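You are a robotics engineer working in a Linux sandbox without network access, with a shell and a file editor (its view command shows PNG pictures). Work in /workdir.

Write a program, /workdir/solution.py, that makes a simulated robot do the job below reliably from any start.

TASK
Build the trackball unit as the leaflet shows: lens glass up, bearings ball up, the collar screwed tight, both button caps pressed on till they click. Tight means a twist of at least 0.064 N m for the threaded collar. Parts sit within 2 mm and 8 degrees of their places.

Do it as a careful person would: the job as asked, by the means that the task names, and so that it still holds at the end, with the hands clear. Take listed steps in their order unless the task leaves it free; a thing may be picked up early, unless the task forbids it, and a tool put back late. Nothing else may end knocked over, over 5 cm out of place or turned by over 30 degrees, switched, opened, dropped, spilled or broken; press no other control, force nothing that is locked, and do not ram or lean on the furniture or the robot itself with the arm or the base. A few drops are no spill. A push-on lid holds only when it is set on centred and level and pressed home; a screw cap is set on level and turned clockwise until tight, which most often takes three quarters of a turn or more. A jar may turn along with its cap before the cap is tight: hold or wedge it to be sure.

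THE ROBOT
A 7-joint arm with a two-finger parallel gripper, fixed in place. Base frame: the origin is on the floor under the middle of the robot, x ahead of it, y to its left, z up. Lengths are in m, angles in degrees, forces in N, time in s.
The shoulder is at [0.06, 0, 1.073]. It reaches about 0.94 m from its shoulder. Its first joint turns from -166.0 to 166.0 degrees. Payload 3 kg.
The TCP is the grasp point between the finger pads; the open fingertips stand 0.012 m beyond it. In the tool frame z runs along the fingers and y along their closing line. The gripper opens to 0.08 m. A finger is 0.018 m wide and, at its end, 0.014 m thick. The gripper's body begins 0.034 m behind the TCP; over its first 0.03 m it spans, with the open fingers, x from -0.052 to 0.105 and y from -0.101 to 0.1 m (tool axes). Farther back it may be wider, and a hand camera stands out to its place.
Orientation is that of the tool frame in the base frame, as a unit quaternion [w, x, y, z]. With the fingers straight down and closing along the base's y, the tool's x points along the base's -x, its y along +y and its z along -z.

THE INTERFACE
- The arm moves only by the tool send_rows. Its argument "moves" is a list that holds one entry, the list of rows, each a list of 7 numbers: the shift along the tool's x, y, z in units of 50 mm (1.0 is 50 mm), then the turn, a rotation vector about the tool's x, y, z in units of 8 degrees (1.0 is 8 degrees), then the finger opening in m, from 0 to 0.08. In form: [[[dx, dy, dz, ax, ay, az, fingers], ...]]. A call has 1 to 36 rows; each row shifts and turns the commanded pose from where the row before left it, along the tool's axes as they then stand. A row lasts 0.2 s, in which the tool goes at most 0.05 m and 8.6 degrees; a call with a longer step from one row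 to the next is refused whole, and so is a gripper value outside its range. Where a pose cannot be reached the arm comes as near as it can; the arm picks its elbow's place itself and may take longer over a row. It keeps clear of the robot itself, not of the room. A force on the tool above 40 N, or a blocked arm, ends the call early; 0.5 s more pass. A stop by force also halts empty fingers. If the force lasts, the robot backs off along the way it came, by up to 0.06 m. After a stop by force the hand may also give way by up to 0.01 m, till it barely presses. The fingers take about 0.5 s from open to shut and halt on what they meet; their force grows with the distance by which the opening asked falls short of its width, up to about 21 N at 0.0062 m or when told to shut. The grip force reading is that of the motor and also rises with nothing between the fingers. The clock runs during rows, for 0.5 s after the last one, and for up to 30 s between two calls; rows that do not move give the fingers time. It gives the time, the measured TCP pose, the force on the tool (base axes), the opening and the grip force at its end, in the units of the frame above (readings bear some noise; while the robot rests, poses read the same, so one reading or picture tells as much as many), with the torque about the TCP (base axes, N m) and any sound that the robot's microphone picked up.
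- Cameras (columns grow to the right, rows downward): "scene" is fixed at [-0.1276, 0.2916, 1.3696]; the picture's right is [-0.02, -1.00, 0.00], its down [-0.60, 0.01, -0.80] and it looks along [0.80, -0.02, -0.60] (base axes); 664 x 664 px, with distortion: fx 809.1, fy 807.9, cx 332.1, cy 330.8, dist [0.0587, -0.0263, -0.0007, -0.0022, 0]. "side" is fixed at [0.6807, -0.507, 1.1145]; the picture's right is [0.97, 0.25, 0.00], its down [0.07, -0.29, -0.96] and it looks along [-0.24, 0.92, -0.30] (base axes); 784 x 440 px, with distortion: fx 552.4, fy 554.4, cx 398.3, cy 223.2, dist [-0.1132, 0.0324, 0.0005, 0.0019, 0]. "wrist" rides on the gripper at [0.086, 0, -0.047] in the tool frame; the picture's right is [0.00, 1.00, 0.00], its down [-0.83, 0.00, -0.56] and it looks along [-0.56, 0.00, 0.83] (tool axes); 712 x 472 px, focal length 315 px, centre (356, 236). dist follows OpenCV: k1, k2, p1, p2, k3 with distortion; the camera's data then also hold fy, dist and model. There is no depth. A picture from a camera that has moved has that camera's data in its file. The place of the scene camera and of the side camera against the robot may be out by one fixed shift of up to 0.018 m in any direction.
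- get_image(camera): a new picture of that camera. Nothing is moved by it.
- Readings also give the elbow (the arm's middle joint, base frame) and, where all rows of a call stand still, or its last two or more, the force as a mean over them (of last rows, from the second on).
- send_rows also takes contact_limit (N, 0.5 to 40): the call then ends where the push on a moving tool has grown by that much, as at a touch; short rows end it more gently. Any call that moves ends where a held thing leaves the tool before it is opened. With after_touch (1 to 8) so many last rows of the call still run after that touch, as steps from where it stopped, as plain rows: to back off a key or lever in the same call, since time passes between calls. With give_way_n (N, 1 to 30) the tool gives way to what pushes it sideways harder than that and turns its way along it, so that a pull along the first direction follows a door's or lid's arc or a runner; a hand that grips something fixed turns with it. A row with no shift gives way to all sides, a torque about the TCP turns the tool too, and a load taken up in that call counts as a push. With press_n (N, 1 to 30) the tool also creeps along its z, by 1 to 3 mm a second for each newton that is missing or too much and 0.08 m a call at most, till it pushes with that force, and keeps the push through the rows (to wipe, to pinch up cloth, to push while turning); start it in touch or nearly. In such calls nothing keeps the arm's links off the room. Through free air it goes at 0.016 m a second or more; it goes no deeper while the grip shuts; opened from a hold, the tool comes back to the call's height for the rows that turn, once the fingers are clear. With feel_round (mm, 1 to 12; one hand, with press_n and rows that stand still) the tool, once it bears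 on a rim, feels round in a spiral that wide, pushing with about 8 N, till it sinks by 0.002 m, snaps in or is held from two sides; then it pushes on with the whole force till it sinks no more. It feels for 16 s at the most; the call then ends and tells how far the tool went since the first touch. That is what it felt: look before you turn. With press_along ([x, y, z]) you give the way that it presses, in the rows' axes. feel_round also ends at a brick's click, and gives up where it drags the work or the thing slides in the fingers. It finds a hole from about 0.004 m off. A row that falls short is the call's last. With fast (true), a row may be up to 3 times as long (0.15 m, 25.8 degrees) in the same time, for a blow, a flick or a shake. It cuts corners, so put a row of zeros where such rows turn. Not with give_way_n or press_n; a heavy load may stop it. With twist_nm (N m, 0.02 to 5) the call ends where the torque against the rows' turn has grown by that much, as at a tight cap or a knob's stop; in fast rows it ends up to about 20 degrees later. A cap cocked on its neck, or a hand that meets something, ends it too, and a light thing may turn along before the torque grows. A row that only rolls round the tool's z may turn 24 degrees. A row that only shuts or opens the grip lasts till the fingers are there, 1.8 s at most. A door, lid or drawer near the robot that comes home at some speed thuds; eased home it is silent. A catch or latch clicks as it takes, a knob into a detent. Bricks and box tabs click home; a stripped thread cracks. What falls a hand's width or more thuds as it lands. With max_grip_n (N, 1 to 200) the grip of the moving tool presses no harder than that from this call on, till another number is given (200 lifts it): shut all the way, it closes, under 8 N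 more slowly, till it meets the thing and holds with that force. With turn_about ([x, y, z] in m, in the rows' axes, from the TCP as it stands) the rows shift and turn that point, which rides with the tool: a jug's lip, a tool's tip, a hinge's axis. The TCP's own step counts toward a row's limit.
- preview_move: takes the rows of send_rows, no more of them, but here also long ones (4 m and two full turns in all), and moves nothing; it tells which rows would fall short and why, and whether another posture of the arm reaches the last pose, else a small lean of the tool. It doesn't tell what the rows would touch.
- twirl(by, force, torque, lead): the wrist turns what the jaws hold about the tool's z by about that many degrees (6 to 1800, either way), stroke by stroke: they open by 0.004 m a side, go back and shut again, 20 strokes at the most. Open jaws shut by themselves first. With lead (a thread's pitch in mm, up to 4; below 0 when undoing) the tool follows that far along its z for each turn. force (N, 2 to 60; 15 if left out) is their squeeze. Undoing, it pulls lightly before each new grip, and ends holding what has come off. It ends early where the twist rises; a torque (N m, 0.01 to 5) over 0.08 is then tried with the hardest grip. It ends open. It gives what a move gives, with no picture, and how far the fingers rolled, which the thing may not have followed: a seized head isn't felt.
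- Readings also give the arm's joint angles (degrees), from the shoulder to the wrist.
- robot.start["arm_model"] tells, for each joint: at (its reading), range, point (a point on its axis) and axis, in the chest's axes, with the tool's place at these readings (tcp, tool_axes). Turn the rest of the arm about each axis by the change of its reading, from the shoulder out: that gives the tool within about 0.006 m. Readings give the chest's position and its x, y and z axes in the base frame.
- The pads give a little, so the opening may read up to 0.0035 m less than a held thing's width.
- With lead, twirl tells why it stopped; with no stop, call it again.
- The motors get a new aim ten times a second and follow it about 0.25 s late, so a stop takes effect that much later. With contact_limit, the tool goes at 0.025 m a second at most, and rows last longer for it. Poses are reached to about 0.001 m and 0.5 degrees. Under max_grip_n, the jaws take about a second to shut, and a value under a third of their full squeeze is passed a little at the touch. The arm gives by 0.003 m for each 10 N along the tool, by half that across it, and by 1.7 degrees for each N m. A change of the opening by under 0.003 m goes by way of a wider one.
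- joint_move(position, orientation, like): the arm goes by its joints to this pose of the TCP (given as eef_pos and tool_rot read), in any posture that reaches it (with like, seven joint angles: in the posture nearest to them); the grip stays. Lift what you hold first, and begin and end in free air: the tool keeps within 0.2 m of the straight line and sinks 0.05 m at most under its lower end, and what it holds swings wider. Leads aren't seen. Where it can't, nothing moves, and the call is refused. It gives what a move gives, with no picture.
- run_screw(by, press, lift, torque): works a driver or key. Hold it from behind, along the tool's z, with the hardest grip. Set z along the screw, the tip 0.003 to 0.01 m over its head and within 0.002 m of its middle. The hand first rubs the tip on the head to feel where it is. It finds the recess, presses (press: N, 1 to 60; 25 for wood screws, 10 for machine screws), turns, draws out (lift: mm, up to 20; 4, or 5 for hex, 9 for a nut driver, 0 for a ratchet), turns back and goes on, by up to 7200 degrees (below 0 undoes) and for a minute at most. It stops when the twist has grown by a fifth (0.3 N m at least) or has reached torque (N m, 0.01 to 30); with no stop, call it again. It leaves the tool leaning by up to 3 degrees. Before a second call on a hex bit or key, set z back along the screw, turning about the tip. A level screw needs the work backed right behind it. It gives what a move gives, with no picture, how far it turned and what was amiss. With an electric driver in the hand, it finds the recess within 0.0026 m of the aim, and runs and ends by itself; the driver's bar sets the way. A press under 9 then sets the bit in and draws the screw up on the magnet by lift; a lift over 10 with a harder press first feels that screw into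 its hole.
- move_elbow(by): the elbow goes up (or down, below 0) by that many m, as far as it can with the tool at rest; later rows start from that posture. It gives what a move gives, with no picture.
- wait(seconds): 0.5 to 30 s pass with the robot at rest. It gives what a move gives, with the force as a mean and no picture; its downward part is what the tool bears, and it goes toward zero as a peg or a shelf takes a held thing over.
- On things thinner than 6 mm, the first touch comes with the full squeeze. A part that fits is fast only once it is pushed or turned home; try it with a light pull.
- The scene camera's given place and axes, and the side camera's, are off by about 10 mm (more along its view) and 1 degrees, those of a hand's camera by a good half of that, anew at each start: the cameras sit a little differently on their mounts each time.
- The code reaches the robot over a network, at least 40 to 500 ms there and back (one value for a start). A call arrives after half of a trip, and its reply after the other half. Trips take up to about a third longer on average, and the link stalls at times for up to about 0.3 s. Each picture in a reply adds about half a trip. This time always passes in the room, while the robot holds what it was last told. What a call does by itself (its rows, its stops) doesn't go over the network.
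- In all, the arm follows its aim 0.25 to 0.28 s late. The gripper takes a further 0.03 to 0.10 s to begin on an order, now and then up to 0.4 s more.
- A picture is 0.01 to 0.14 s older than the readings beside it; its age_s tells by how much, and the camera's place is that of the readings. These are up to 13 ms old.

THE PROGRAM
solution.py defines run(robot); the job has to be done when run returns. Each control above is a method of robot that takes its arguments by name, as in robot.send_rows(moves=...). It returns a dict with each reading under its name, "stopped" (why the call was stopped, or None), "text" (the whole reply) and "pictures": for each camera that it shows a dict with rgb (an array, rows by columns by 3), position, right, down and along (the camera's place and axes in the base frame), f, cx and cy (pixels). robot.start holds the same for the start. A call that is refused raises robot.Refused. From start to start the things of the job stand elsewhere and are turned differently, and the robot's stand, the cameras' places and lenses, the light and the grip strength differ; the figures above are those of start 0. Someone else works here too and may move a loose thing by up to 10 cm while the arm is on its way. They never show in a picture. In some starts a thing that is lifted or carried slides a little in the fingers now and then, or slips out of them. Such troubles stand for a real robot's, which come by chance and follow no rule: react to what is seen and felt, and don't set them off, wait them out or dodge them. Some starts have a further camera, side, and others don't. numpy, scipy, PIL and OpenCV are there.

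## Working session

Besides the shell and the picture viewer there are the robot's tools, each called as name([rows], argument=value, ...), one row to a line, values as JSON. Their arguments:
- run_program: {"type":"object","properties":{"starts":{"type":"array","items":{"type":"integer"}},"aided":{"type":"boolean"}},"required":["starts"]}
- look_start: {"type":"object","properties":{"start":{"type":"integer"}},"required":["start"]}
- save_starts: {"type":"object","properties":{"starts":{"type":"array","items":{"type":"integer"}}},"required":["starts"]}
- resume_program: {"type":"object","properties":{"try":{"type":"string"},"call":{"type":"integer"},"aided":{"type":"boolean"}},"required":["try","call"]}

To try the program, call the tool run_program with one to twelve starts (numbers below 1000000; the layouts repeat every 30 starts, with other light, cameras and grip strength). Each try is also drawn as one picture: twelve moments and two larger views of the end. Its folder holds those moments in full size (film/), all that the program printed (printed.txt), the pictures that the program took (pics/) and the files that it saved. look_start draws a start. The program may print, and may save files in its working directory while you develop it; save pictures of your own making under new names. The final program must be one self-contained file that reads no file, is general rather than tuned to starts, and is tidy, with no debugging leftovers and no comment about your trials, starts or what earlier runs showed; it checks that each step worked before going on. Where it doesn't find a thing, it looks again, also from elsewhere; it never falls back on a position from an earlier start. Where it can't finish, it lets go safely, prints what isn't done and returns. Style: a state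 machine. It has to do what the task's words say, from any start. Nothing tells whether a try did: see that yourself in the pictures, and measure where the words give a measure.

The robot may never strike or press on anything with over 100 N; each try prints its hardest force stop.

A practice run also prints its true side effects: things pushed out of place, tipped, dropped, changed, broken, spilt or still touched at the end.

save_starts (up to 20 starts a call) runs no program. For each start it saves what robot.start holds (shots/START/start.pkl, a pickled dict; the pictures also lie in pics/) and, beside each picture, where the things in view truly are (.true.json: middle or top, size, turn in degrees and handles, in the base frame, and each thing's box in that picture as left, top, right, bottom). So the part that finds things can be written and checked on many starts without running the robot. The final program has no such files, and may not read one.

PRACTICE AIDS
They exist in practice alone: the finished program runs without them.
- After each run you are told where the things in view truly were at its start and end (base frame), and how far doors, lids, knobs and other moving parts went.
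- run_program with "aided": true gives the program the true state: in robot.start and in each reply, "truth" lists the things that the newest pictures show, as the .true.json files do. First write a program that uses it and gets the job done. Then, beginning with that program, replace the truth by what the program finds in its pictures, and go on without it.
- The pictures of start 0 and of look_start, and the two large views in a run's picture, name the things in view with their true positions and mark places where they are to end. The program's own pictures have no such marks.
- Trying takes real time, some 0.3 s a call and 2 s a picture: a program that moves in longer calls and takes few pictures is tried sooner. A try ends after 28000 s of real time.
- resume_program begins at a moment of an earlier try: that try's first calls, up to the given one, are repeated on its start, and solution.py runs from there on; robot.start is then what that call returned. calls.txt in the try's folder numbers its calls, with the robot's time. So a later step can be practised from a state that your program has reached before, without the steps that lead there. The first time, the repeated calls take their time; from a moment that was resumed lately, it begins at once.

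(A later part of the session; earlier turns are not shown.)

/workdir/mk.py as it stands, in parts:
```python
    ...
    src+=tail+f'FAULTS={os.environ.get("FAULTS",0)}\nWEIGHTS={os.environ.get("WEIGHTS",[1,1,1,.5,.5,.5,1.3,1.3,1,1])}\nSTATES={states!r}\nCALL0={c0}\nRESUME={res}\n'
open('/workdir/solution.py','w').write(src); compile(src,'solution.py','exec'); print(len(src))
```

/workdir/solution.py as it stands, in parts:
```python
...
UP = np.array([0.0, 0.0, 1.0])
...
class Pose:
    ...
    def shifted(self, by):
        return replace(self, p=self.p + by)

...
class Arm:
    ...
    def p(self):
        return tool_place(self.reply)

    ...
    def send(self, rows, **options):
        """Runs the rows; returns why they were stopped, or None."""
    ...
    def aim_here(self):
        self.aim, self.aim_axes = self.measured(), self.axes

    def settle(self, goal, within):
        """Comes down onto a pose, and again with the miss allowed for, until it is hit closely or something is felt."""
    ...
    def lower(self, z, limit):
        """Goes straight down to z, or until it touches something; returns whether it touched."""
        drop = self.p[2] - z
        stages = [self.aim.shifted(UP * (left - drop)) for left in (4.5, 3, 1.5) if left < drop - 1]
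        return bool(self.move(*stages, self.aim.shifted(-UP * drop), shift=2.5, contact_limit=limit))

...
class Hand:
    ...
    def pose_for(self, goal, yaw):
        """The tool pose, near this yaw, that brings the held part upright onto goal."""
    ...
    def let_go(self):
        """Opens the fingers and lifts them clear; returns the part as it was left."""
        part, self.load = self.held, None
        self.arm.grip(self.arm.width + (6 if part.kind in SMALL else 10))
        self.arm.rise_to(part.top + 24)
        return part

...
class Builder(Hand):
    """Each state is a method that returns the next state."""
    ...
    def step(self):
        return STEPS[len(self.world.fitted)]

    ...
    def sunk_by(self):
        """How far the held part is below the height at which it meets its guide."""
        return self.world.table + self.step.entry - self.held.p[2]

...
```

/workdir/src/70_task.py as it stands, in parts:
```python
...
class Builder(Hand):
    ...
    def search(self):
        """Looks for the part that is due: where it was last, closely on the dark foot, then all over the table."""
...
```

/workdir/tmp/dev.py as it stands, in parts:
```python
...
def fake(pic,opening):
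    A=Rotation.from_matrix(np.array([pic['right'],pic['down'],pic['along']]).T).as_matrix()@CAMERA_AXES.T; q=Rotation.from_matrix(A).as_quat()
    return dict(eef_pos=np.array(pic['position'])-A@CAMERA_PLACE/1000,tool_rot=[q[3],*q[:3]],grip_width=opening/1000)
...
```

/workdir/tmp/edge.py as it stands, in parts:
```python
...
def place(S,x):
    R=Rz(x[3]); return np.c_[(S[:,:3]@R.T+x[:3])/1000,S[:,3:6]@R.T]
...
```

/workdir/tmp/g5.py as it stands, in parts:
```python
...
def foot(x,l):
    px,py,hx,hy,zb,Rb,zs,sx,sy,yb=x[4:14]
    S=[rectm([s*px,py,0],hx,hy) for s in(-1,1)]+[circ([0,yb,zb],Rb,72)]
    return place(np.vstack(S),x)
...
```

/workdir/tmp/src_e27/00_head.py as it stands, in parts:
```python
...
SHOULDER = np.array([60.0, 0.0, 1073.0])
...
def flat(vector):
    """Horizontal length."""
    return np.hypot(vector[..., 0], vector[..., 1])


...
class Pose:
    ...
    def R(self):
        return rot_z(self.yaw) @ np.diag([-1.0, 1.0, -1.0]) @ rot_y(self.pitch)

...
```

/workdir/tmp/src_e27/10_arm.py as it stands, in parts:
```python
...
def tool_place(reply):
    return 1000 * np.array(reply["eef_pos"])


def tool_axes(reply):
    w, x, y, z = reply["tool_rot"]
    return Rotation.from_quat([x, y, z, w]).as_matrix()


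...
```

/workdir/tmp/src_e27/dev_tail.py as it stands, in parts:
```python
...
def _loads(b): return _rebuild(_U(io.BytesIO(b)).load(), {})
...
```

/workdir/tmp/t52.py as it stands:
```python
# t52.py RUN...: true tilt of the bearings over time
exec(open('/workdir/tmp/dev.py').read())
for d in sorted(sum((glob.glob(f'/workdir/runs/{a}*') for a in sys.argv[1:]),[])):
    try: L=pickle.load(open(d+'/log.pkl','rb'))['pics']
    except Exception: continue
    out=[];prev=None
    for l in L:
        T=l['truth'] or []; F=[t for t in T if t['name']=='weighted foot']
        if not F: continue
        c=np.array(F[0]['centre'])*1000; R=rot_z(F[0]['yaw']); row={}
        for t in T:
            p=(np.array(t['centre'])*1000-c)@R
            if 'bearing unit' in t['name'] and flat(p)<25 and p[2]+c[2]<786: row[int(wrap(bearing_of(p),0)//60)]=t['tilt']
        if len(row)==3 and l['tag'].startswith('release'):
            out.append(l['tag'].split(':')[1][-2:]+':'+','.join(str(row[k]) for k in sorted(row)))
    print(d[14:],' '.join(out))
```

```bash
cd /workdir && python3 tmp/t52.py 02 03 > tmp/tilts.txt; for d in runs/02[13]* runs/03[0-9]*; do t=$(grep "^${d:5} " tmp/tilts.txt | head -1); t=$(grep -m1 "^${d:5}\|^${d:5:3}_${d:9} " tmp/tilts.txt | grep -o "l6:[0-9,]*"); p=$(grep -h "ball6 peck" $d/dev.log | tail -1 | cut -d' ' -f4-); s=$(grep -h "release:ball6 seen" $d/dev.log | tail -1 | cut -d' ' -f4-6);  [ -n "$t" ] && echo "$t $p seen $s"; done | awk '{split(substr($1,4),a,","); m=a[1]; if(a[2]>m)m=a[2]; if(a[3]>m)m=a[3]; print m, $0}' | sort -n | cut -c1-120
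```

```text
0 l6:0,0,0 True [-0.25, 0.47, 3.35] [0.19, -0.12, -0.08] seen [0.15, -0.33, -0.18]
0 l6:0,0,0 True [-0.41, 0.06, 3.78] [0.19, -0.01, 0.09] seen [-0.09, 0.39, -0.35]
1 l6:0,1,1 True [-0.28, 0.2, 3.63] [-0.42, -0.04, -1.3] seen [0.06, 0.42, -0.57]
1 l6:0,1,1 True [0.03, 0.04, 3.5] [-0.42, 0.51, -2.1] seen [0.22, 0.13, -0.01]
1 l6:0,1,1 True [0.17, -0.28, 3.31] [0.72, -0.0, -2.99] seen [0.3, -0.14, -0.19]
1 l6:0,1,1 True [0.47, 0.26, 3.55] [-0.67, -0.47, -2.03] seen [-0.14, 0.14, -0.27]
1 l6:1,0,1 True [-0.0, -0.13, 3.39] [0.05, 0.14, 0.18] seen [-0.45, -0.32, 0.04]
1 l6:1,0,1 True [-0.37, -0.27, 3.59] [-0.36, -0.26, -0.46] seen [-0.42, 0.37, 0.11]
1 l6:1,0,1 True [0.14, -0.05, 3.51] [-0.28, -0.19, -1.36] seen [0.15, 0.05, -0.05]
1 l6:1,0,1 True [0.19, 0.07, 3.53] [-0.4, 0.07, -1.39] seen [0.54, -0.48, -0.31]
1 l6:1,1,1 True [-0.15, -0.31, 3.41] [0.33, 0.29, -1.83] seen [-0.33, -0.25, 0.28]
1 l6:1,1,1 True [-0.31, -0.19, 3.7] [0.08, 0.29, -1.89] seen [0.01, -0.63, -0.01]
1 l6:1,1,1 True [-0.32, -0.19, 3.3] [-0.14, -0.05, -1.29] seen [0.49, -0.3, -0.32]
1 l6:1,1,1 True [-0.84, 0.09, 3.51] [0.41, 0.37, -0.46] seen [0.45, 0.31, -0.01]
1 l6:1,1,1 True [0.19, 0.33, 3.33] [-0.2, 0.05, -0.44] seen [-0.32, -0.04, 0.33]
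2 l6:0,0,2 True [0.21, -0.22, 3.44] [-0.61, -0.19, -1.51] seen [-0.29, -0.12, -0.61]
2 l6:0,1,2 True [-0.04, 0.12, 3.37] [0.24, -0.01, -2.14] seen [0.2, -0.18, -0.21]
2 l6:0,1,2 True [-0.51, 0.05, 3.83] [0.08, 0.03, 0.01] seen [0.27, -0.09, -0.9]
2 l6:0,2,1 True [-0.24, -0.36, 3.37] [-0.35, 0.24, -0.33] seen [-0.6, -0.16, -0.36]
2 l6:0,2,2 True [-0.6, 0.28, 3.38] [0.61, -0.09, -2.76] seen [-0.14, -0.09, 0.26]
2 l6:1,1,2 True [-0.03, 0.09, 3.63] [0.91, -0.33, -1.89] seen [0.26, -0.27, 1.16]
2 l6:1,1,2 True [-0.39, -0.63, 3.49] [-0.19, 0.6, -2.57] seen [0.59, -0.11, -0.08]
2 l6:1,2,1 True [-0.17, 0.16, 3.61] [0.4, -0.13, -1.26] seen [0.21, -0.09, -0.29]
2 l6:1,2,1 True [0.03, 0.13, 3.81] [0.43, -0.44, -1.93] seen [-0.15, -0.25, 0.88]
2 l6:1,2,1 True [0.44, 0.45, 3.33] [-0.89, -0.68, -1.37] seen [-0.28, 0.09, -0.29]
2 l6:1,2,2 True [-0.18, -0.36, 3.56] [0.29, 0.38, -2.03] seen [-0.23, -0.08, -0.17]
2 l6:1,2,2 True [-0.34, -0.24, 3.79] [-0.04, 0.08, -1.97] seen [0.41, -0.11, -0.4]
2 l6:1,2,2 True [-0.78, 0.18, 3.8] [-0.04, -0.42, -3.88] seen [-0.32, -0.0, -0.23]
2 l6:1,2,2 True [0.15, 0.3, 3.38] [-0.36, -0.47, -2.15] seen [-0.35, -0.31, -0.61]
2 l6:2,0,1 True [0.03, -0.04, 3.3] [-0.11, -0.52, -2.09] seen [0.11, -0.09, -0.71]
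2 l6:2,1,0 True [-0.01, -0.17, 3.43] [-0.22, 0.24, -2.94] seen [-0.42, -0.1, -0.43]
2 l6:2,1,0 True [-0.15, 0.06, 3.79] [-0.44, -0.47, -0.8] seen [-0.17, -0.32, -0.17]
2 l6:2,1,1 True [-0.46, 0.3, 3.38] [0.2, -0.32, -2.59] seen [-0.42, -0.02, -0.19]
2 l6:2,2,0 True [0.01, -0.45, 3.36] [-0.41, 0.08, -0.37] seen [-0.23, 0.32, -0.68]
2 l6:2,2,1 True [-0.6, -0.05, 3.5] [0.11, -0.36, -1.77] seen [0.31, -0.11, 0.09]
2 l6:2,2,1 True [0.11, -0.37, 3.37] [0.34, 0.14, -4.22] seen [-0.59, -0.1, -0.13]
2 l6:2,2,1 True [0.18, 0.55, 3.47] [-0.36, -0.36, -2.25] seen [0.17, -0.08, -1.06]
2 l6:2,2,2 True [-0.2, -0.17, 3.49] [0.11, 0.23, -4.25] seen [-0.13, -0.29, -0.36]
2 l6:2,2,2 True [0.01, 0.04, 3.3] [-0.06, 0.86, -4.24] seen [-0.05, -0.59, -0.1]
2 l6:2,2,2 True [0.06, 0.13, 3.3] [-0.09, -0.06, -1.02] seen [-0.4, -0.09, -0.29]
3 l6:1,1,3 True [0.05, -0.24, 3.6] [-0.26, 0.16, -1.83] seen [-0.44, -0.43, -0.44]
3 l6:1,3,1 True [0.11, -0.55, 3.69] [-0.24, 0.46, -2.09] seen [-0.64, -0.36, 0.0]
3 l6:1,3,1 True [0.26, 0.37, 3.35] [0.43, -0.3, -1.79] seen [-0.02, 0.03, 0.05]
3 l6:1,3,1 True [0.8, -0.6, 3.38] [-0.32, 0.17, -2.33] seen [-0.34, -0.24, -0.75]
3 l6:2,2,3 True [0.17, -0.42, 3.35] [-0.4, 0.38, -1.18] seen [-0.5, -0.1, 0.12]
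3 l6:3,1,1 True [0.1, -0.16, 3.45] [-0.29, -0.27, -1.99] seen [-0.11, -0.11, -0.69]
3 l6:3,1,1 True [0.3, 0.47, 3.55] [-0.5, -0.55, -1.84] seen [0.18, -0.07, -0.15]
3 l6:3,2,0 True [0.22, 0.02, 3.25] [-0.36, 0.32, -4.02] seen [0.33, -0.09, 0.07]
3 l6:3,2,2 True [-0.18, -0.22, 3.63] [-0.02, -0.35, -1.19] seen [-0.17, -0.07, -0.09]
4 l6:0,2,4 True [0.22, 0.61, 3.2] [-0.14, -1.3, -4.12] seen [-0.04, -0.53, -0.24]
4 l6:2,4,2 True [0.27, -0.18, 3.48] [-0.78, 0.76, -3.33] seen [-0.38, -0.38, -0.72]
4 l6:2,4,3 True [0.27, -0.08, 3.12] [0.75, -0.35, -4.27] seen [-0.18, 0.11, 0.56]
4 l6:3,2,4 True [-0.41, 0.19, 3.4] [0.58, 0.07, -4.23] seen [-0.2, -0.22, -0.12]
4 l6:4,0,0 True [-1.19, 0.97, 2.33] [1.73, 0.67, -3.89] seen [-0.42, -0.14, 0.31]
4 l6:4,1,0 True [0.12, 0.73, 3.58] [-0.63, -0.21, -0.67] seen [0.57, 0.3, -0.11]
4 l6:4,1,0 True [0.23, -0.08, 3.39] [1.29, -0.27, -4.72] seen [-0.14, 0.02, 0.14]
4 l6:4,1,2 True [0.04, 0.18, 3.34] [-0.14, -0.15, -2.52] seen [-0.29, 0.07, -0.6]
4 l6:4,3,3 True [-0.45, -0.01, 3.72] [0.65, -0.18, -5.28] seen [-0.15, 0.02, -0.57]
5 l6:1,5,4 True [0.19, 0.24, 3.48] [0.18, -0.33, -3.86] seen [-0.39, -0.15, -0.34]
5 l6:2,2,5 True [-0.99, 0.62, 3.43] [1.22, -0.07, -4.7] seen [0.18, -0.21, 0.4]
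5 l6:5,0,0 True [-0.04, 0.25, 3.35] [0.06, -0.05, -0.57] seen [-0.54, 0.06, -0.02]
5 l6:5,0,3 True [-0.94, -0.89, 3.47] [0.61, 0.62, -4.22] seen [-0.28, -0.39, -0.18]
5 l6:5,1,4 True [0.1, -0.12, 3.46] [-0.5, -0.15, -1.86] seen [-0.04, -0.54, -0.92]
6 l6:6,1,1 True [-0.5, 0.06, 3.06] [1.67, 0.08, -4.51] seen [0.12, 0.71, 0.32]
7 l6:3,7,0 True [-0.83, 0.77, 3.52] [1.01, -0.86, -4.09] seen [-0.62, -0.17, -0.16]
```

```bash
cd /workdir && grep -h "insert:white cap9 >>\|insert:orange cap8 >>" runs/038_start134/dev.log runs/038_start142/dev.log runs/032_start75/dev.log runs/031_start91/dev.log runs/038_start140/dev.log; grep "tighten:collar7 >>" runs/038_start144/dev.log runs/038_start143/dev.log runs/037_start126/dev.log; sed -i "s|^open('/workdir/solution.py','w')|if os.environ.get('EXP'): src+=open(os.environ['EXP']).read()\nopen('/workdir/solution.py','w')|" mk.py && cat > tmp/x1.py <<'EOF'

def _tilts(self):
    T = self.robot.get_image(camera='wrist')['truth']
    return [t['tilt'] for t in T if 'bearing unit' in t['name']], [(t['centre'][:2], t['yaw']) for t in T if 'foot' in t['name']]
def _press_on(self, goal):
    arm, entry = self.arm, self.pose_for(goal, self.place.yaw)
    def say(w): print(w, 'sunk %.2f' % self.sunk_by(), ((arm.p - entry.p) @ entry.R).round(1)[:2], (arm.force @ entry.R).round(1), arm.reply.get('heard'), str(arm.reply['stopped'])[:60], arm.reply['time_s'])
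    arm.clicked = self.pressed = False
    arm.settle(entry.shifted(UP), within=0.35); print(_tilts(self))
    arm.lower(entry.p[2] - self.step.entry + self.step.home - 1, limit=4); say('lowered')
    if self.sunk_by() < 3.5:
        arm.send([[0] * 7] * 4, press_n=8); say('p8')
    if self.sunk_by() < 3.5:
        arm.send([[0] * 7] * 2, press_n=8, feel_round=3); say('feel')
    print(_tilts(self))
    for n in range(4, 27, 2):
        if arm.clicked: break
        arm.send([[0] * 7] * 4, press_n=n); say('p%d' % n)
    arm.aim_here(); print(_tilts(self))
    self.let_go(); print(_tilts(self))
    raise KeyboardInterrupt
Builder.press_on = _press_on
EOF
EXP=tmp/x1.py python3 mk.py 038_start134 372
```

```text
330 insert:orange cap8 >> t=628.8 real=785 cpu=67
372 insert:white cap9 >> t=716.8 real=864 cpu=73
350 insert:orange cap8 >> t=708.9 real=784 cpu=58
373 insert:white cap9 >> t=751.5 real=824 cpu=60
485 insert:orange cap8 >> t=1099.7 real=1198 cpu=162
505 insert:orange cap8 >> t=1143.8 real=1221 cpu=165
529 insert:white cap9 >> t=1190.2 real=1260 cpu=167
545 insert:orange cap8 >> t=1138.5 real=764 cpu=119
574 insert:white cap9 >> t=1197.5 real=801 cpu=122
299 insert:orange cap8 >> t=612.0 real=754 cpu=77
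322 insert:white cap9 >> t=656.3 real=798 cpu=79
runs/038_start144/dev.log:308 tighten:collar7 >> t=571.9 real=693 cpu=57
runs/038_start143/dev.log:243 tighten:collar7 >> t=522.4 real=616 cpu=47
runs/037_start126/dev.log:287 tighten:collar7 >> t=576.7 real=565 cpu=62
1734570
```

resume_program(try="runs/038_start134", call=372, aided=true)

```text
start 134: the program ran to its end; ended at 752 s after 25 calls; force stops 0; side effects: none; picture: runs/039_start134/film.png
truly, at the start (base frame, m): weighted foot middle [0.842, -0.176, 0.757], turned 167.0 degrees; blue sensor board middle [0.842, 0.134, 0.755], turned -60.0 degrees; bearing carrier middle [0.7, -0.095, 0.747], turned 77.0 degrees; lens barrel middle [0.635, -0.113, 0.747], turned -149.0 degrees; ball bearing unit middle [0.669, -0.22, 0.748], turned -20.0 degrees; ball bearing unit middle [0.765, -0.059, 0.748], turned 64.0 degrees; ball bearing unit middle [0.876, -0.094, 0.748], turned 4.0 degrees; red ball middle [0.679, -0.005, 0.757], turned 12.0 degrees; threaded collar middle [0.725, -0.263, 0.766], turned 11.0 degrees; button cap middle [0.825, -0.329, 0.746], turned -110.0 degrees; button cap middle [0.828, -0.058, 0.746], turned -64.0 degrees
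truly, at the end (base frame, m): weighted foot middle [0.784, -0.165, 0.757], turned 146.0 degrees; blue sensor board middle [0.784, -0.165, 0.766], turned 147.0 degrees; bearing carrier middle [0.784, -0.165, 0.772], turned 147.0 degrees; lens barrel middle [0.784, -0.165, 0.775], turned -149.0 degrees; ball bearing unit middle [0.797, -0.166, 0.782], turned 159.0 degrees; ball bearing unit middle [0.776, -0.176, 0.782], turned 67.0 degrees; ball bearing unit middle [0.778, -0.152, 0.782], turned -41.0 degrees; red ball middle [0.784, -0.165, 0.801], turned 12.0 degrees; threaded collar middle [0.784, -0.165, 0.782], turned 8.0 degrees; button cap middle [0.823, -0.191, 0.764], turned -33.0 degrees; button cap middle [0.745, -0.139, 0.763], turned -33.0 degrees; leaflet middle [1.029, -0.129, 0.873], turned -90.0 degrees; small parts tray middle [0.822, 0.089, 0.746], turned -80.0 degrees
([1, 1, 1], [([0.784, -0.165], 146.0)])
lowered sunk 4.24 [ 0.1 -0.1] [-0.9  0.1 -1.7] None stopped in row 5: the force on the tool changed by as much a 733.0
([3, 2, 2], [([0.784, -0.165], 146.0)])
p4 sunk 4.53 [ 0.4 -0.2] [-0.5 -0.3 -3.2] None None 734.8
p6 sunk 4.73 [ 0.4 -0.3] [-1.5  0.2 -5.7] None None 736.2
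p8 sunk 4.83 [ 0.4 -0.3] [-2.4  0.2 -7.6] None None 737.6
p10 sunk 4.83 [ 0.5 -0.3] [-3.2  0.9 -9.3] None None 739.0
p12 sunk 4.93 [ 0.5 -0.4] [ -4.    0.9 -11.4] None None 740.4
p14 sunk 5.03 [ 0.6 -0.4] [ -5.2   1.6 -13.8] None None 741.8
p16 sunk 5.03 [ 0.5 -0.3] [ -5.5   0.9 -15. ] None None 743.2
p18 sunk 5.03 [ 0.7 -0.4] [ -7.    2.  -17.3] None None 744.6
p20 sunk 5.23 [ 0.7 -0.4] [ -7.8   1.9 -19.9] None None 746.0
p22 sunk 6.13 [ 0.3 -0.2] [ -7.7   2.6 -20.5] snap None 747.4
([6, 14, 6], [([0.784, -0.165], 146.0)])
([6, 10, 7], [([0.784, -0.165], 146.0)])
Traceback (most recent call last):
  File "solution.py", line 2212, in run
    try: b.run(getattr(b, first))
         ~~~~~^^^^^^^^^^^^^^^^^^^
  File "solution.py", line 1716, in run
    state = state()
  File "solution.py", line 2198, in g
    try: return f()
                ~^^
  File "solution.py", line 1869, in insert
    if self.press_on(goal) if step.kind in CAPS else self.peck(goal):
       ~~~~~~~~~~~~~^^^^^^
  File "solution.py", line 2241, in _press_on
    raise KeyboardInterrupt
KeyboardInterrupt
```

```bash
cd /workdir && cat > tmp/t54.py <<'EOF'
# for each cap insertion: where the ball is in the tool's frame, and the tilts before and after
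exec(open('/workdir/tmp/dev.py').read())
for d in sorted(sum((glob.glob(f'/workdir/runs/{a}*') for a in sys.argv[1:]),[])):
    try: L=pickle.load(open(d+'/log.pkl','rb'))['pics']
    except Exception: continue
    prev=None; hold=None
    for l in L:
        T=l['truth'] or []; B=[t['tilt'] for t in T if 'bearing unit' in t['name']]
        if 'cap' in l['tag'] and l['tag'].startswith('insert'):
            w,load=_loads(l['known']); r=l.get('reply') or fake(l['pic'],l['opening']); hold=((w.foot.p-tool_place(r))@tool_axes(r),load.p, flat(tool_place(r)-SHOULDER))
        if 'cap' in l['tag'] and l['tag'].startswith('release') and hold and prev:
            print(d[14:],l['tag'][8:],'foot in tool x %.0f'%hold[0][0],'load',hold[1][[0,2]].round(1),'r %.0f'%hold[2],max(prev),'->',max(B or [-1]))
        if len(B)==3: prev=B
EOF
python3 tmp/t54.py 02 03 | awk '{print ($NF-$(NF-2)), $0}' | sort -n | awk '$1>=2 || $8<0' | cut -c1-120
```

```text
2 038_start142 orange cap8 foot in tool x -47 load [ 0.1 16. ] r 546 0 -> 2
2 038_start142 white cap9 foot in tool x -46 load [ 1.3 16.6] r 563 2 -> 4
3 031_start91 white cap9 foot in tool x -45 load [ 0.7 16.3] r 707 4 -> 7
4 029_start88 white cap9 foot in tool x -47 load [-0.1 16.6] r 753 2 -> 6
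7 032_start75 white cap9 foot in tool x -46 load [ 1.2 15.5] r 663 2 -> 9
9 023_start84 white cap9 foot in tool x -48 load [-0.3 16.6] r 727 1 -> 10
10 038_start134 white cap9 foot in tool x -49 load [-0.9 15.5] r 787 1 -> 11Traceback (most recent call last):
  File "/workdir/tmp/t54.py", line 10, in <module>
    w,load=_loads(l['known']); r=l.get('reply') or fake(l['pic'],l['opening']); hold=((w.foot.p-tool_place(r))@tool_axes(r),load.p, flat(tool_place(r)-SHOULDER))
                                                                                                                            ^^^^^^
AttributeError: 'NoneType' object has no attribute 'p'
```

```bash
cd /workdir && sed -i "s/if 'cap' in l\['tag'\] and l\['tag'\].startswith('insert'):/if 'cap' in l['tag'] and l['tag'].startswith('insert') and _loads(l['known'])[1]:/" tmp/t54.py && python3 tmp/t54.py 02 03 > tmp/o.txt; grep -c . tmp/o.txt; grep "x -" tmp/o.txt; echo; grep -v "x -" tmp/o.txt | awk '{print ($NF-$(NF-2))}' | sort -n | uniq -c; ls runs/039_start134 runs/039_start134/film runs/039_start134/pics | head -40
```

```text
138
020_start62 orange cap8 foot in tool x -47 load [ 1. 17.] r 591 1 -> 1
020_start65 orange cap8 foot in tool x -47 load [ 1. 17.] r 662 1 -> 1
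020_start65 white cap9 foot in tool x -46 load [ 0.3 17.5] r 684 1 -> 2
020_start71 orange cap8 foot in tool x -47 load [-1.3 17.3] r 656 2 -> 2
021_start61 white cap9 foot in tool x -47 load [-0.8 16.5] r 709 1 -> 1
021_start63 orange cap8 foot in tool x -46 load [ 0.4 17.1] r 597 1 -> 0
021_start63 white cap9 foot in tool x -47 load [-0.3 16.2] r 692 0 -> 1
021_start64 white cap9 foot in tool x -46 load [-0.7 18. ] r 536 3 -> 3
021_start67 orange cap8 foot in tool x -48 load [-0.1 15.8] r 676 1 -> 2
021_start67 white cap9 foot in tool x -48 load [-1.  16.4] r 768 2 -> 2
021_start68 orange cap8 foot in tool x -46 load [ 0.4 17.3] r 713 1 -> 1
021_start68 white cap9 foot in tool x -48 load [-0.3 16.4] r 771 1 -> 0
021_start70 orange cap8 foot in tool x -48 load [ 0.1 17.3] r 606 2 -> 2
021_start72 white cap9 foot in tool x -47 load [ 0.6 17.2] r 724 4 -> 4
021_start73 orange cap8 foot in tool x -48 load [-0.6 17.7] r 585 4 -> 4
021_start74 orange cap8 foot in tool x -46 load [-0.9 17.7] r 700 2 -> 1
021_start74 white cap9 foot in tool x -47 load [-0.1 17.6] r 787 1 -> 1
023_start76 orange cap8 foot in tool x -47 load [-0.2 16.7] r 680 5 -> 5
023_start78 orange cap8 foot in tool x -46 load [ 0.3 16.5] r 682 4 -> 4
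023_start79 orange cap8 foot in tool x -48 load [ 0.  16.6] r 660 2 -> 2
023_start79 white cap9 foot in tool x -46 load [ 0.  17.2] r 655 2 -> 1
023_start80 orange cap8 foot in tool x -48 load [-1.5 15.9] r 679 2 -> 2
023_start80 white cap9 foot in tool x -47 load [-0.3 18. ] r 697 2 -> 2
023_start81 white cap9 foot in tool x -47 load [ 0.9 17.4] r 645 3 -> 3
023_start82 orange cap8 foot in tool x -47 load [ 0.7 17.2] r 546 3 -> 2
023_start82 white cap9 foot in tool x -45 load [ 1.3 17. ] r 562 2 -> 2
023_start83 orange cap8 foot in tool x -47 load [-0.2 16. ] r 545 3 -> 4
023_start84 white cap9 foot in tool x -48 load [-0.3 16.6] r 727 1 -> 10
023_start86 orange cap8 foot in tool x -48 load [-1.3 16.9] r 568 2 -> 2
023_start86 white cap9 foot in tool x -47 load [ 0.5 16. ] r 661 2 -> 3
023_start87 orange cap8 foot in tool x -48 load [-0.4 17.6] r 565 2 -> 2
028_start89 orange cap8 foot in tool x -46 load [-0.4 17.3] r 572 0 -> 0
028_start89 white cap9 foot in tool x -49 load [-1.5 17.2] r 567 0 -> 0
029_start88 orange cap8 foot in tool x -46 load [ 0.6 17.6] r 760 2 -> 2
029_start88 white cap9 foot in tool x -47 load [-0.1 16.6] r 753 2 -> 6
029_start99 orange cap8 foot in tool x -47 load [-0.3 16.7] r 547 0 -> 0
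029_start99 white cap9 foot in tool x -47 load [-0.3 15.9] r 620 0 -> 1
030_start66 white cap9 foot in tool x -49 load [-0.5 17. ] r 594 2 -> 2
030_start69 orange cap8 foot in tool x -46 load [ 0.5 17.1] r 549 0 -> 0
030_start69 white cap9 foot in tool x -48 load [ 0.5 16.9] r 621 0 -> 0
031_start66 white cap9 foot in tool x -46 load [-0.1 17. ] r 596 4 -> 4
031_start91 white cap9 foot in tool x -45 load [ 0.7 16.3] r 707 4 -> 7
032_start74 orange cap8 foot in tool x -47 load [-0.  15.9] r 701 2 -> 2
032_start74 white cap9 foot in tool x -46 load [ 0.4 16.9] r 785 2 -> 0
032_start75 orange cap8 foot in tool x -47 load [-1.  18.3] r 673 2 -> 2
032_start75 white cap9 foot in tool x -46 load [ 1.2 15.5] r 663 2 -> 9
032_start77 orange cap8 foot in tool x -47 load [ 0.2 16.6] r 674 1 -> 1
032_start77 white cap9 foot in tool x -47 load [-0.7 17.1] r 712 1 -> 2
032_start85 orange cap8 foot in tool x -46 load [ 0.4 16.3] r 633 2 -> 2
032_start85 white cap9 foot in tool x -47 load [ 0.  17.5] r 628 2 -> 1
032_start90 orange cap8 foot in tool x -49 load [ 0.2 16.8] r 583 2 -> 1
032_start90 white cap9 foot in tool x -47 load [ 0.1 16.5] r 574 1 -> 2
032_start95 orange cap8 foot in tool x -47 load [-0.5 16.3] r 678 2 -> 2
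032_start95 white cap9 foot in tool x -47 load [-0.  17.4] r 670 2 -> 2
032_start96 white cap9 foot in tool x -47 load [ 0.9 16.9] r 593 5 -> 6
033_start97 orange cap8 foot in tool x -47 load [-0.2 17. ] r 677 2 -> 1
033_start97 white cap9 foot in tool x -47 load [-0.2 17.6] r 766 1 -> 1
034_start77 orange cap8 foot in tool x -47 load [-0.3 16.2] r 676 8 -> 8
034_start77 white cap9 foot in tool x -47 load [-0.4 16.6] r 710 8 -> 9
034_start85 orange cap8 foot in tool x -46 load [ 0.1 16.6] r 633 8 -> 8
034_start85 white cap9 foot in tool x -47 load [ 0.1 16.4] r 629 8 -> 8
034_start93 orange cap8 foot in tool x -46 load [ 0.2 17. ] r 600 0 -> 0
034_start93 white cap9 foot in tool x -47 load [ 0.4 16.6] r 687 0 -> 0
034_start94 white cap9 foot in tool x -47 load [ 0.3 16.1] r 536 1 -> 1
034_start98 orange cap8 foot in tool x -45 load [ 1.  16.8] r 713 7 -> 7
035_start98 white cap9 foot in tool x -48 load [-0.  16.6] r 770 7 -> 7
036_start120 orange cap8 foot in tool x -49 load [-1.2 17.2] r 582 5 -> 5
036_start120 white cap9 foot in tool x -48 load [-1.5 18.3] r 573 5 -> 5
036_start121 white cap9 foot in tool x -47 load [ 0.4 17.3] r 706 5 -> 5
037_start122 orange cap8 foot in tool x -46 load [ 0.5 16.5] r 593 0 -> 0
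037_start123 orange cap8 foot in tool x -49 load [-0.1 16.3] r 595 3 -> 3
037_start123 white cap9 foot in tool x -48 load [-0.5 17.6] r 691 3 -> 1
037_start124 white cap9 foot in tool x -46 load [ 1. 17.] r 536 2 -> 2
037_start125 orange cap8 foot in tool x -48 load [-0.5 16.6] r 663 0 -> 1
037_start125 white cap9 foot in tool x -46 load [ 0.1 17. ] r 684 1 -> 1
037_start126 white cap9 foot in tool x -47 load [ 0.5 17.3] r 588 6 -> 6
037_start127 orange cap8 foot in tool x -46 load [-0.3 16.8] r 677 3 -> 3
037_start127 white cap9 foot in tool x -45 load [ 0.6 17.3] r 765 3 -> 2
037_start128 orange cap8 foot in tool x -47 load [-0.1 17.3] r 713 0 -> 0
037_start128 white cap9 foot in tool x -48 load [ 0.1 17.3] r 769 0 -> 0
037_start129 orange cap8 foot in tool x -48 load [-0.1 17.5] r 547 1 -> 1
037_start129 white cap9 foot in tool x -47 load [-0.5 16.3] r 620 1 -> 1
037_start130 orange cap8 foot in tool x -47 load [ 0.1 16. ] r 607 4 -> 4
037_start131 orange cap8 foot in tool x -47 load [ 0.4 17.1] r 657 1 -> 1
037_start132 white cap9 foot in tool x -46 load [ 0.3 16.5] r 702 4 -> 4
037_start133 orange cap8 foot in tool x -48 load [-0.5 15.3] r 586 1 -> 1
038_start134 orange cap8 foot in tool x -46 load [ 0.2 15.7] r 699 1 -> 1
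038_start134 white cap9 foot in tool x -49 load [-0.9 15.5] r 787 1 -> 11
038_start135 orange cap8 foot in tool x -47 load [-0.2 17.6] r 673 0 -> 0
038_start135 white cap9 foot in tool x -48 load [ 0.2 17.2] r 662 0 -> 0
038_start136 orange cap8 foot in tool x -49 load [ 0.2 16.6] r 684 1 -> 1
038_start138 orange cap8 foot in tool x -47 load [ 0.3 16.9] r 681 1 -> 1
038_start139 orange cap8 foot in tool x -48 load [-0.2 16.7] r 661 1 -> 1
038_start139 white cap9 foot in tool x -46 load [ 0.7 17.3] r 654 1 -> 1
038_start140 orange cap8 foot in tool x -47 load [-0.3 16.5] r 680 3 -> 2
038_start140 white cap9 foot in tool x -48 load [-0.9 18.1] r 697 2 -> 1
038_start141 white cap9 foot in tool x -46 load [ 0.4 16.7] r 645 2 -> 2
038_start142 orange cap8 foot in tool x -47 load [ 0.1 16. ] r 546 0 -> 2
038_start142 white cap9 foot in tool x -46 load [ 1.3 16.6] r 563 2 -> 4
038_start143 orange cap8 foot in tool x -48 load [-0.2 16. ] r 533 6 -> 6
038_start144 white cap9 foot in tool x -48 load [ 0.1 17.1] r 706 10 -> 10
038_start145 orange cap8 foot in tool x -46 load [ 0.5 17. ] r 619 1 -> 1
038_start145 white cap9 foot in tool x -47 load [-0.5 18. ] r 642 1 -> 1
038_start146 orange cap8 foot in tool x -47 load [ 0.8 17.1] r 569 1 -> 1
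038_start146 white cap9 foot in tool x -47 load [-0.1 17.6] r 661 1 -> 1

      1 -3
      2 -1
     30 0
runs/039_start134:
calls.log
calls.txt
dev.log
film
film.png
log.pkl
pics
printed.txt
solution.py

runs/039_start134/film:
00_0s.png
01_30s.png
02_80s.png
03_112s.png
04_143s.png
05_187s.png
06_235s.png
07_297s.png
08_380s.png
09_505s.png
10_622s.png
11_752s.png

runs/039_start134/pics:
419_wrist.json
419_wrist.png
426_wrist.json
426_wrist.png
428_wrist.json
428_wrist.png
440_wrist.json
440_wrist.png
443_wrist.json
443_wrist.png
```

```bash
cd /workdir && cat > tmp/t55.py <<'EOF'
exec(open('/workdir/tmp/dev.py').read())
import re
rows=[]
for d in sorted(sum((glob.glob(f'/workdir/runs/{a}*') for a in sys.argv[1:]),[])):
    try: L=pickle.load(open(d+'/log.pkl','rb'))['pics']
    except Exception: continue
    C={}
    for l in open(d+'/calls.log'):
        m=re.match(r"(\d+) (insert:[a-z ]+\d) .*feel_round.*?\} [\d.]+ (\[.*?\]) (\[.*?\])",l)
        if m: C[int(m[1])]=(eval(m[3]),eval(m[4]),'snap' in l, (eval(re.search(r"mean force: (\[.*?\])",l)[1]) if 'mean force' in l else [0,0,0]))
    for l in L:
        if 'cap' in l['tag'] and l['tag'].startswith('release') and l.get('reply'):
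            c=max((c for c in C if c<l['call']),default=None)
            if c is None or l['call']-c>4: continue
            w,_=_loads(l['known']); R=tool_axes(l['reply']); p=np.array(C[c][0]); x=((w.foot.p-p)@R)[0]
            pitch=np.degrees(np.arctan2(R[2,0],-R[2,2]))
            if x<0: rows.append((p[2]-740-45*np.sin(np.radians(pitch)),d[14:],l['tag'][8:],'z %.1f pitch %.1f'%(p[2]-740,pitch),C[c][2],(np.array(C[c][3])@R).round(1)))
for r in sorted(rows,key=lambda r:r[0])[:34]: print('%.1f'%r[0],*r[1:])
print(len(rows),np.percentile([r[0] for r in rows],(25,50,75)))
EOF
python3 tmp/t55.py 02 03; tail -12 runs/039_start134/calls.log | cut -c1-130
```

```text
32.8 032_start75 white cap9 z 33.8 pitch 1.3 False [ 0.8  0.5 -7.5]
33.0 029_start88 white cap9 z 33.9 pitch 1.2 False [ 0.4  0.9 -7.5]
33.0 034_start77 orange cap8 z 33.0 pitch 0.0 True [ 1.7 -2.  -7.6]
33.0 038_start134 white cap9 z 33.4 pitch 0.5 False [-0.3 -0.2 -7.1]
33.2 038_start142 orange cap8 z 32.6 pitch -0.8 False [ 0.1 -3.5 -8.9]
33.2 038_start134 orange cap8 z 32.5 pitch -0.9 True [ 1.7 -0.8 -7.4]
33.3 038_start144 white cap9 z 34.3 pitch 1.3 True [ 1.5  2.8 -7.3]
33.3 037_start123 orange cap8 z 33.1 pitch -0.3 True [ 2.4  0.5 -7.4]
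33.4 037_start130 orange cap8 z 32.8 pitch -0.8 True [ 1.   1.4 -7.7]
33.5 032_start95 orange cap8 z 33.4 pitch -0.1 True [ 0.5 -3.1 -7.6]
33.5 034_start85 orange cap8 z 33.3 pitch -0.2 True [-0.7  2.1 -9.6]
33.5 036_start121 white cap9 z 33.9 pitch 0.5 True [ 0.9 -1.2 -7.5]
33.5 037_start125 orange cap8 z 33.2 pitch -0.4 True [-1.1 -2.4 -7.4]
33.6 032_start74 white cap9 z 34.1 pitch 0.7 True [-0.1  0.3 -7.6]
33.6 032_start85 white cap9 z 34.2 pitch 0.8 True [-0.2 -3.1 -8.4]
33.6 037_start128 orange cap8 z 33.8 pitch 0.2 True [ 1.3 -2.  -8.6]
33.6 037_start122 orange cap8 z 33.7 pitch 0.1 True [ 1.3  2.6 -7.5]
33.7 037_start133 orange cap8 z 33.1 pitch -0.7 True [ 0.8  1.9 -8.9]
33.7 032_start85 orange cap8 z 33.0 pitch -0.9 True [-0.3  3.6 -8.6]
33.7 032_start96 white cap9 z 34.0 pitch 0.3 True [ 2.3  2.1 -9.2]
33.8 034_start77 white cap9 z 33.8 pitch 0.1 True [-1.   2.1 -8.6]
33.8 029_start99 white cap9 z 33.4 pitch -0.5 True [-1.1  1.9 -8.3]
33.8 032_start74 orange cap8 z 32.9 pitch -1.2 True [ 2.5 -0.2 -7.6]
33.8 038_start136 orange cap8 z 33.1 pitch -0.9 True [ 2.9 -2.1 -7.4]
33.8 034_start93 white cap9 z 34.0 pitch 0.2 True [-3.   1.2 -7.8]
33.9 032_start77 white cap9 z 33.9 pitch 0.1 True [-0.1  3.  -8.1]
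33.9 038_start142 white cap9 z 34.5 pitch 0.8 False [-0.8  0.1 -7.7]
33.9 037_start132 white cap9 z 33.8 pitch -0.2 True [ 1.2  1.8 -7.3]
33.9 038_start139 white cap9 z 34.3 pitch 0.5 True [-0.5  2.1 -7.2]
33.9 032_start95 white cap9 z 34.4 pitch 0.6 True [ 0.1  0.7 -9. ]
33.9 033_start97 orange cap8 z 33.6 pitch -0.4 True [ 1.9 -0.  -8.3]
34.0 038_start141 white cap9 z 33.8 pitch -0.3 True [ 2.2 -0.7 -7.4]
34.0 037_start128 white cap9 z 34.2 pitch 0.2 True [-1.6  1.8 -8.1]
34.0 032_start77 orange cap8 z 34.0 pitch -0.1 True [ 0.8 -1.2 -7.3]
74 [33.73 34.15 34.85]
384 insert:white cap9 4 {'press_n': 4} 734.8 [823.5, -191.6, 773.7] [-1.3, 0.6, 4.8] [0.15, 0.19, -0.03] 0.0392 18.6 j [23, -26, 6
385 insert:white cap9 4 {'press_n': 6} 736.2 [823.6, -191.6, 773.5] [-0.6, 0.6, 6.6] [0.14, 0.21, 0.02] 0.0392 19.6 j [23, -25, 61
386 insert:white cap9 4 {'press_n': 8} 737.6 [823.6, -191.6, 773.4] [-2.4, 0.5, 8.8] [0.18, 0.29, -0.02] 0.0392 19.2 j [23, -25, 6
387 insert:white cap9 4 {'press_n': 10} 739.0 [823.7, -191.6, 773.4] [-3.8, 1.0, 10.0] [0.19, 0.29, 0.01] 0.0392 18.5 j [23, -25, 
388 insert:white cap9 4 {'press_n': 12} 740.4 [823.7, -191.5, 773.3] [-3.2, 0.8, 11.7] [0.17, 0.33, 0.03] 0.0392 19.0 j [23, -25, 
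389 insert:white cap9 4 {'press_n': 14} 741.8 [823.8, -191.6, 773.2] [-5.6, 1.6, 14.8] [0.2, 0.32, -0.02] 0.0392 19.2 j [23, -25, 
390 insert:white cap9 4 {'press_n': 16} 743.2 [823.7, -191.6, 773.2] [-4.3, 2.6, 15.3] [0.21, 0.39, -0.01] 0.0392 18.8 j [23, -25,
391 insert:white cap9 4 {'press_n': 18} 744.6 [823.9, -191.6, 773.2] [-8.0, 2.6, 17.6] [0.24, 0.42, 0.01] 0.0392 18.6 j [23, -25, 
392 insert:white cap9 4 {'press_n': 20} 746.0 [823.9, -191.6, 773.0] [-9.7, 2.0, 21.0] [0.3, 0.49, 0.03] 0.0392 18.5 j [23, -25, 6
393 insert:white cap9 4 {'press_n': 22} 747.4 [823.5, -191.6, 772.1] [-9.1, 3.2, 22.3] [0.27, 0.65, 0.04] 0.0392 19.3 j [23, -25, 
395 insert:white cap9 1 {} 750.0 [823.7, -191.3, 773.4] [0.3, -0.2, -0.5] [-0.02, 0.03, -0.03] 0.0493 0.1 j [23, -25, 62] ['mean f
396 insert:white cap9 5 {} 751.6 [822.7, -190.9, 776.8] [-0.2, 0.5, 1.0] [-0.02, 0.02, 0.03] 0.0493 0.1 j [23, -26, 60] ['mean for
```

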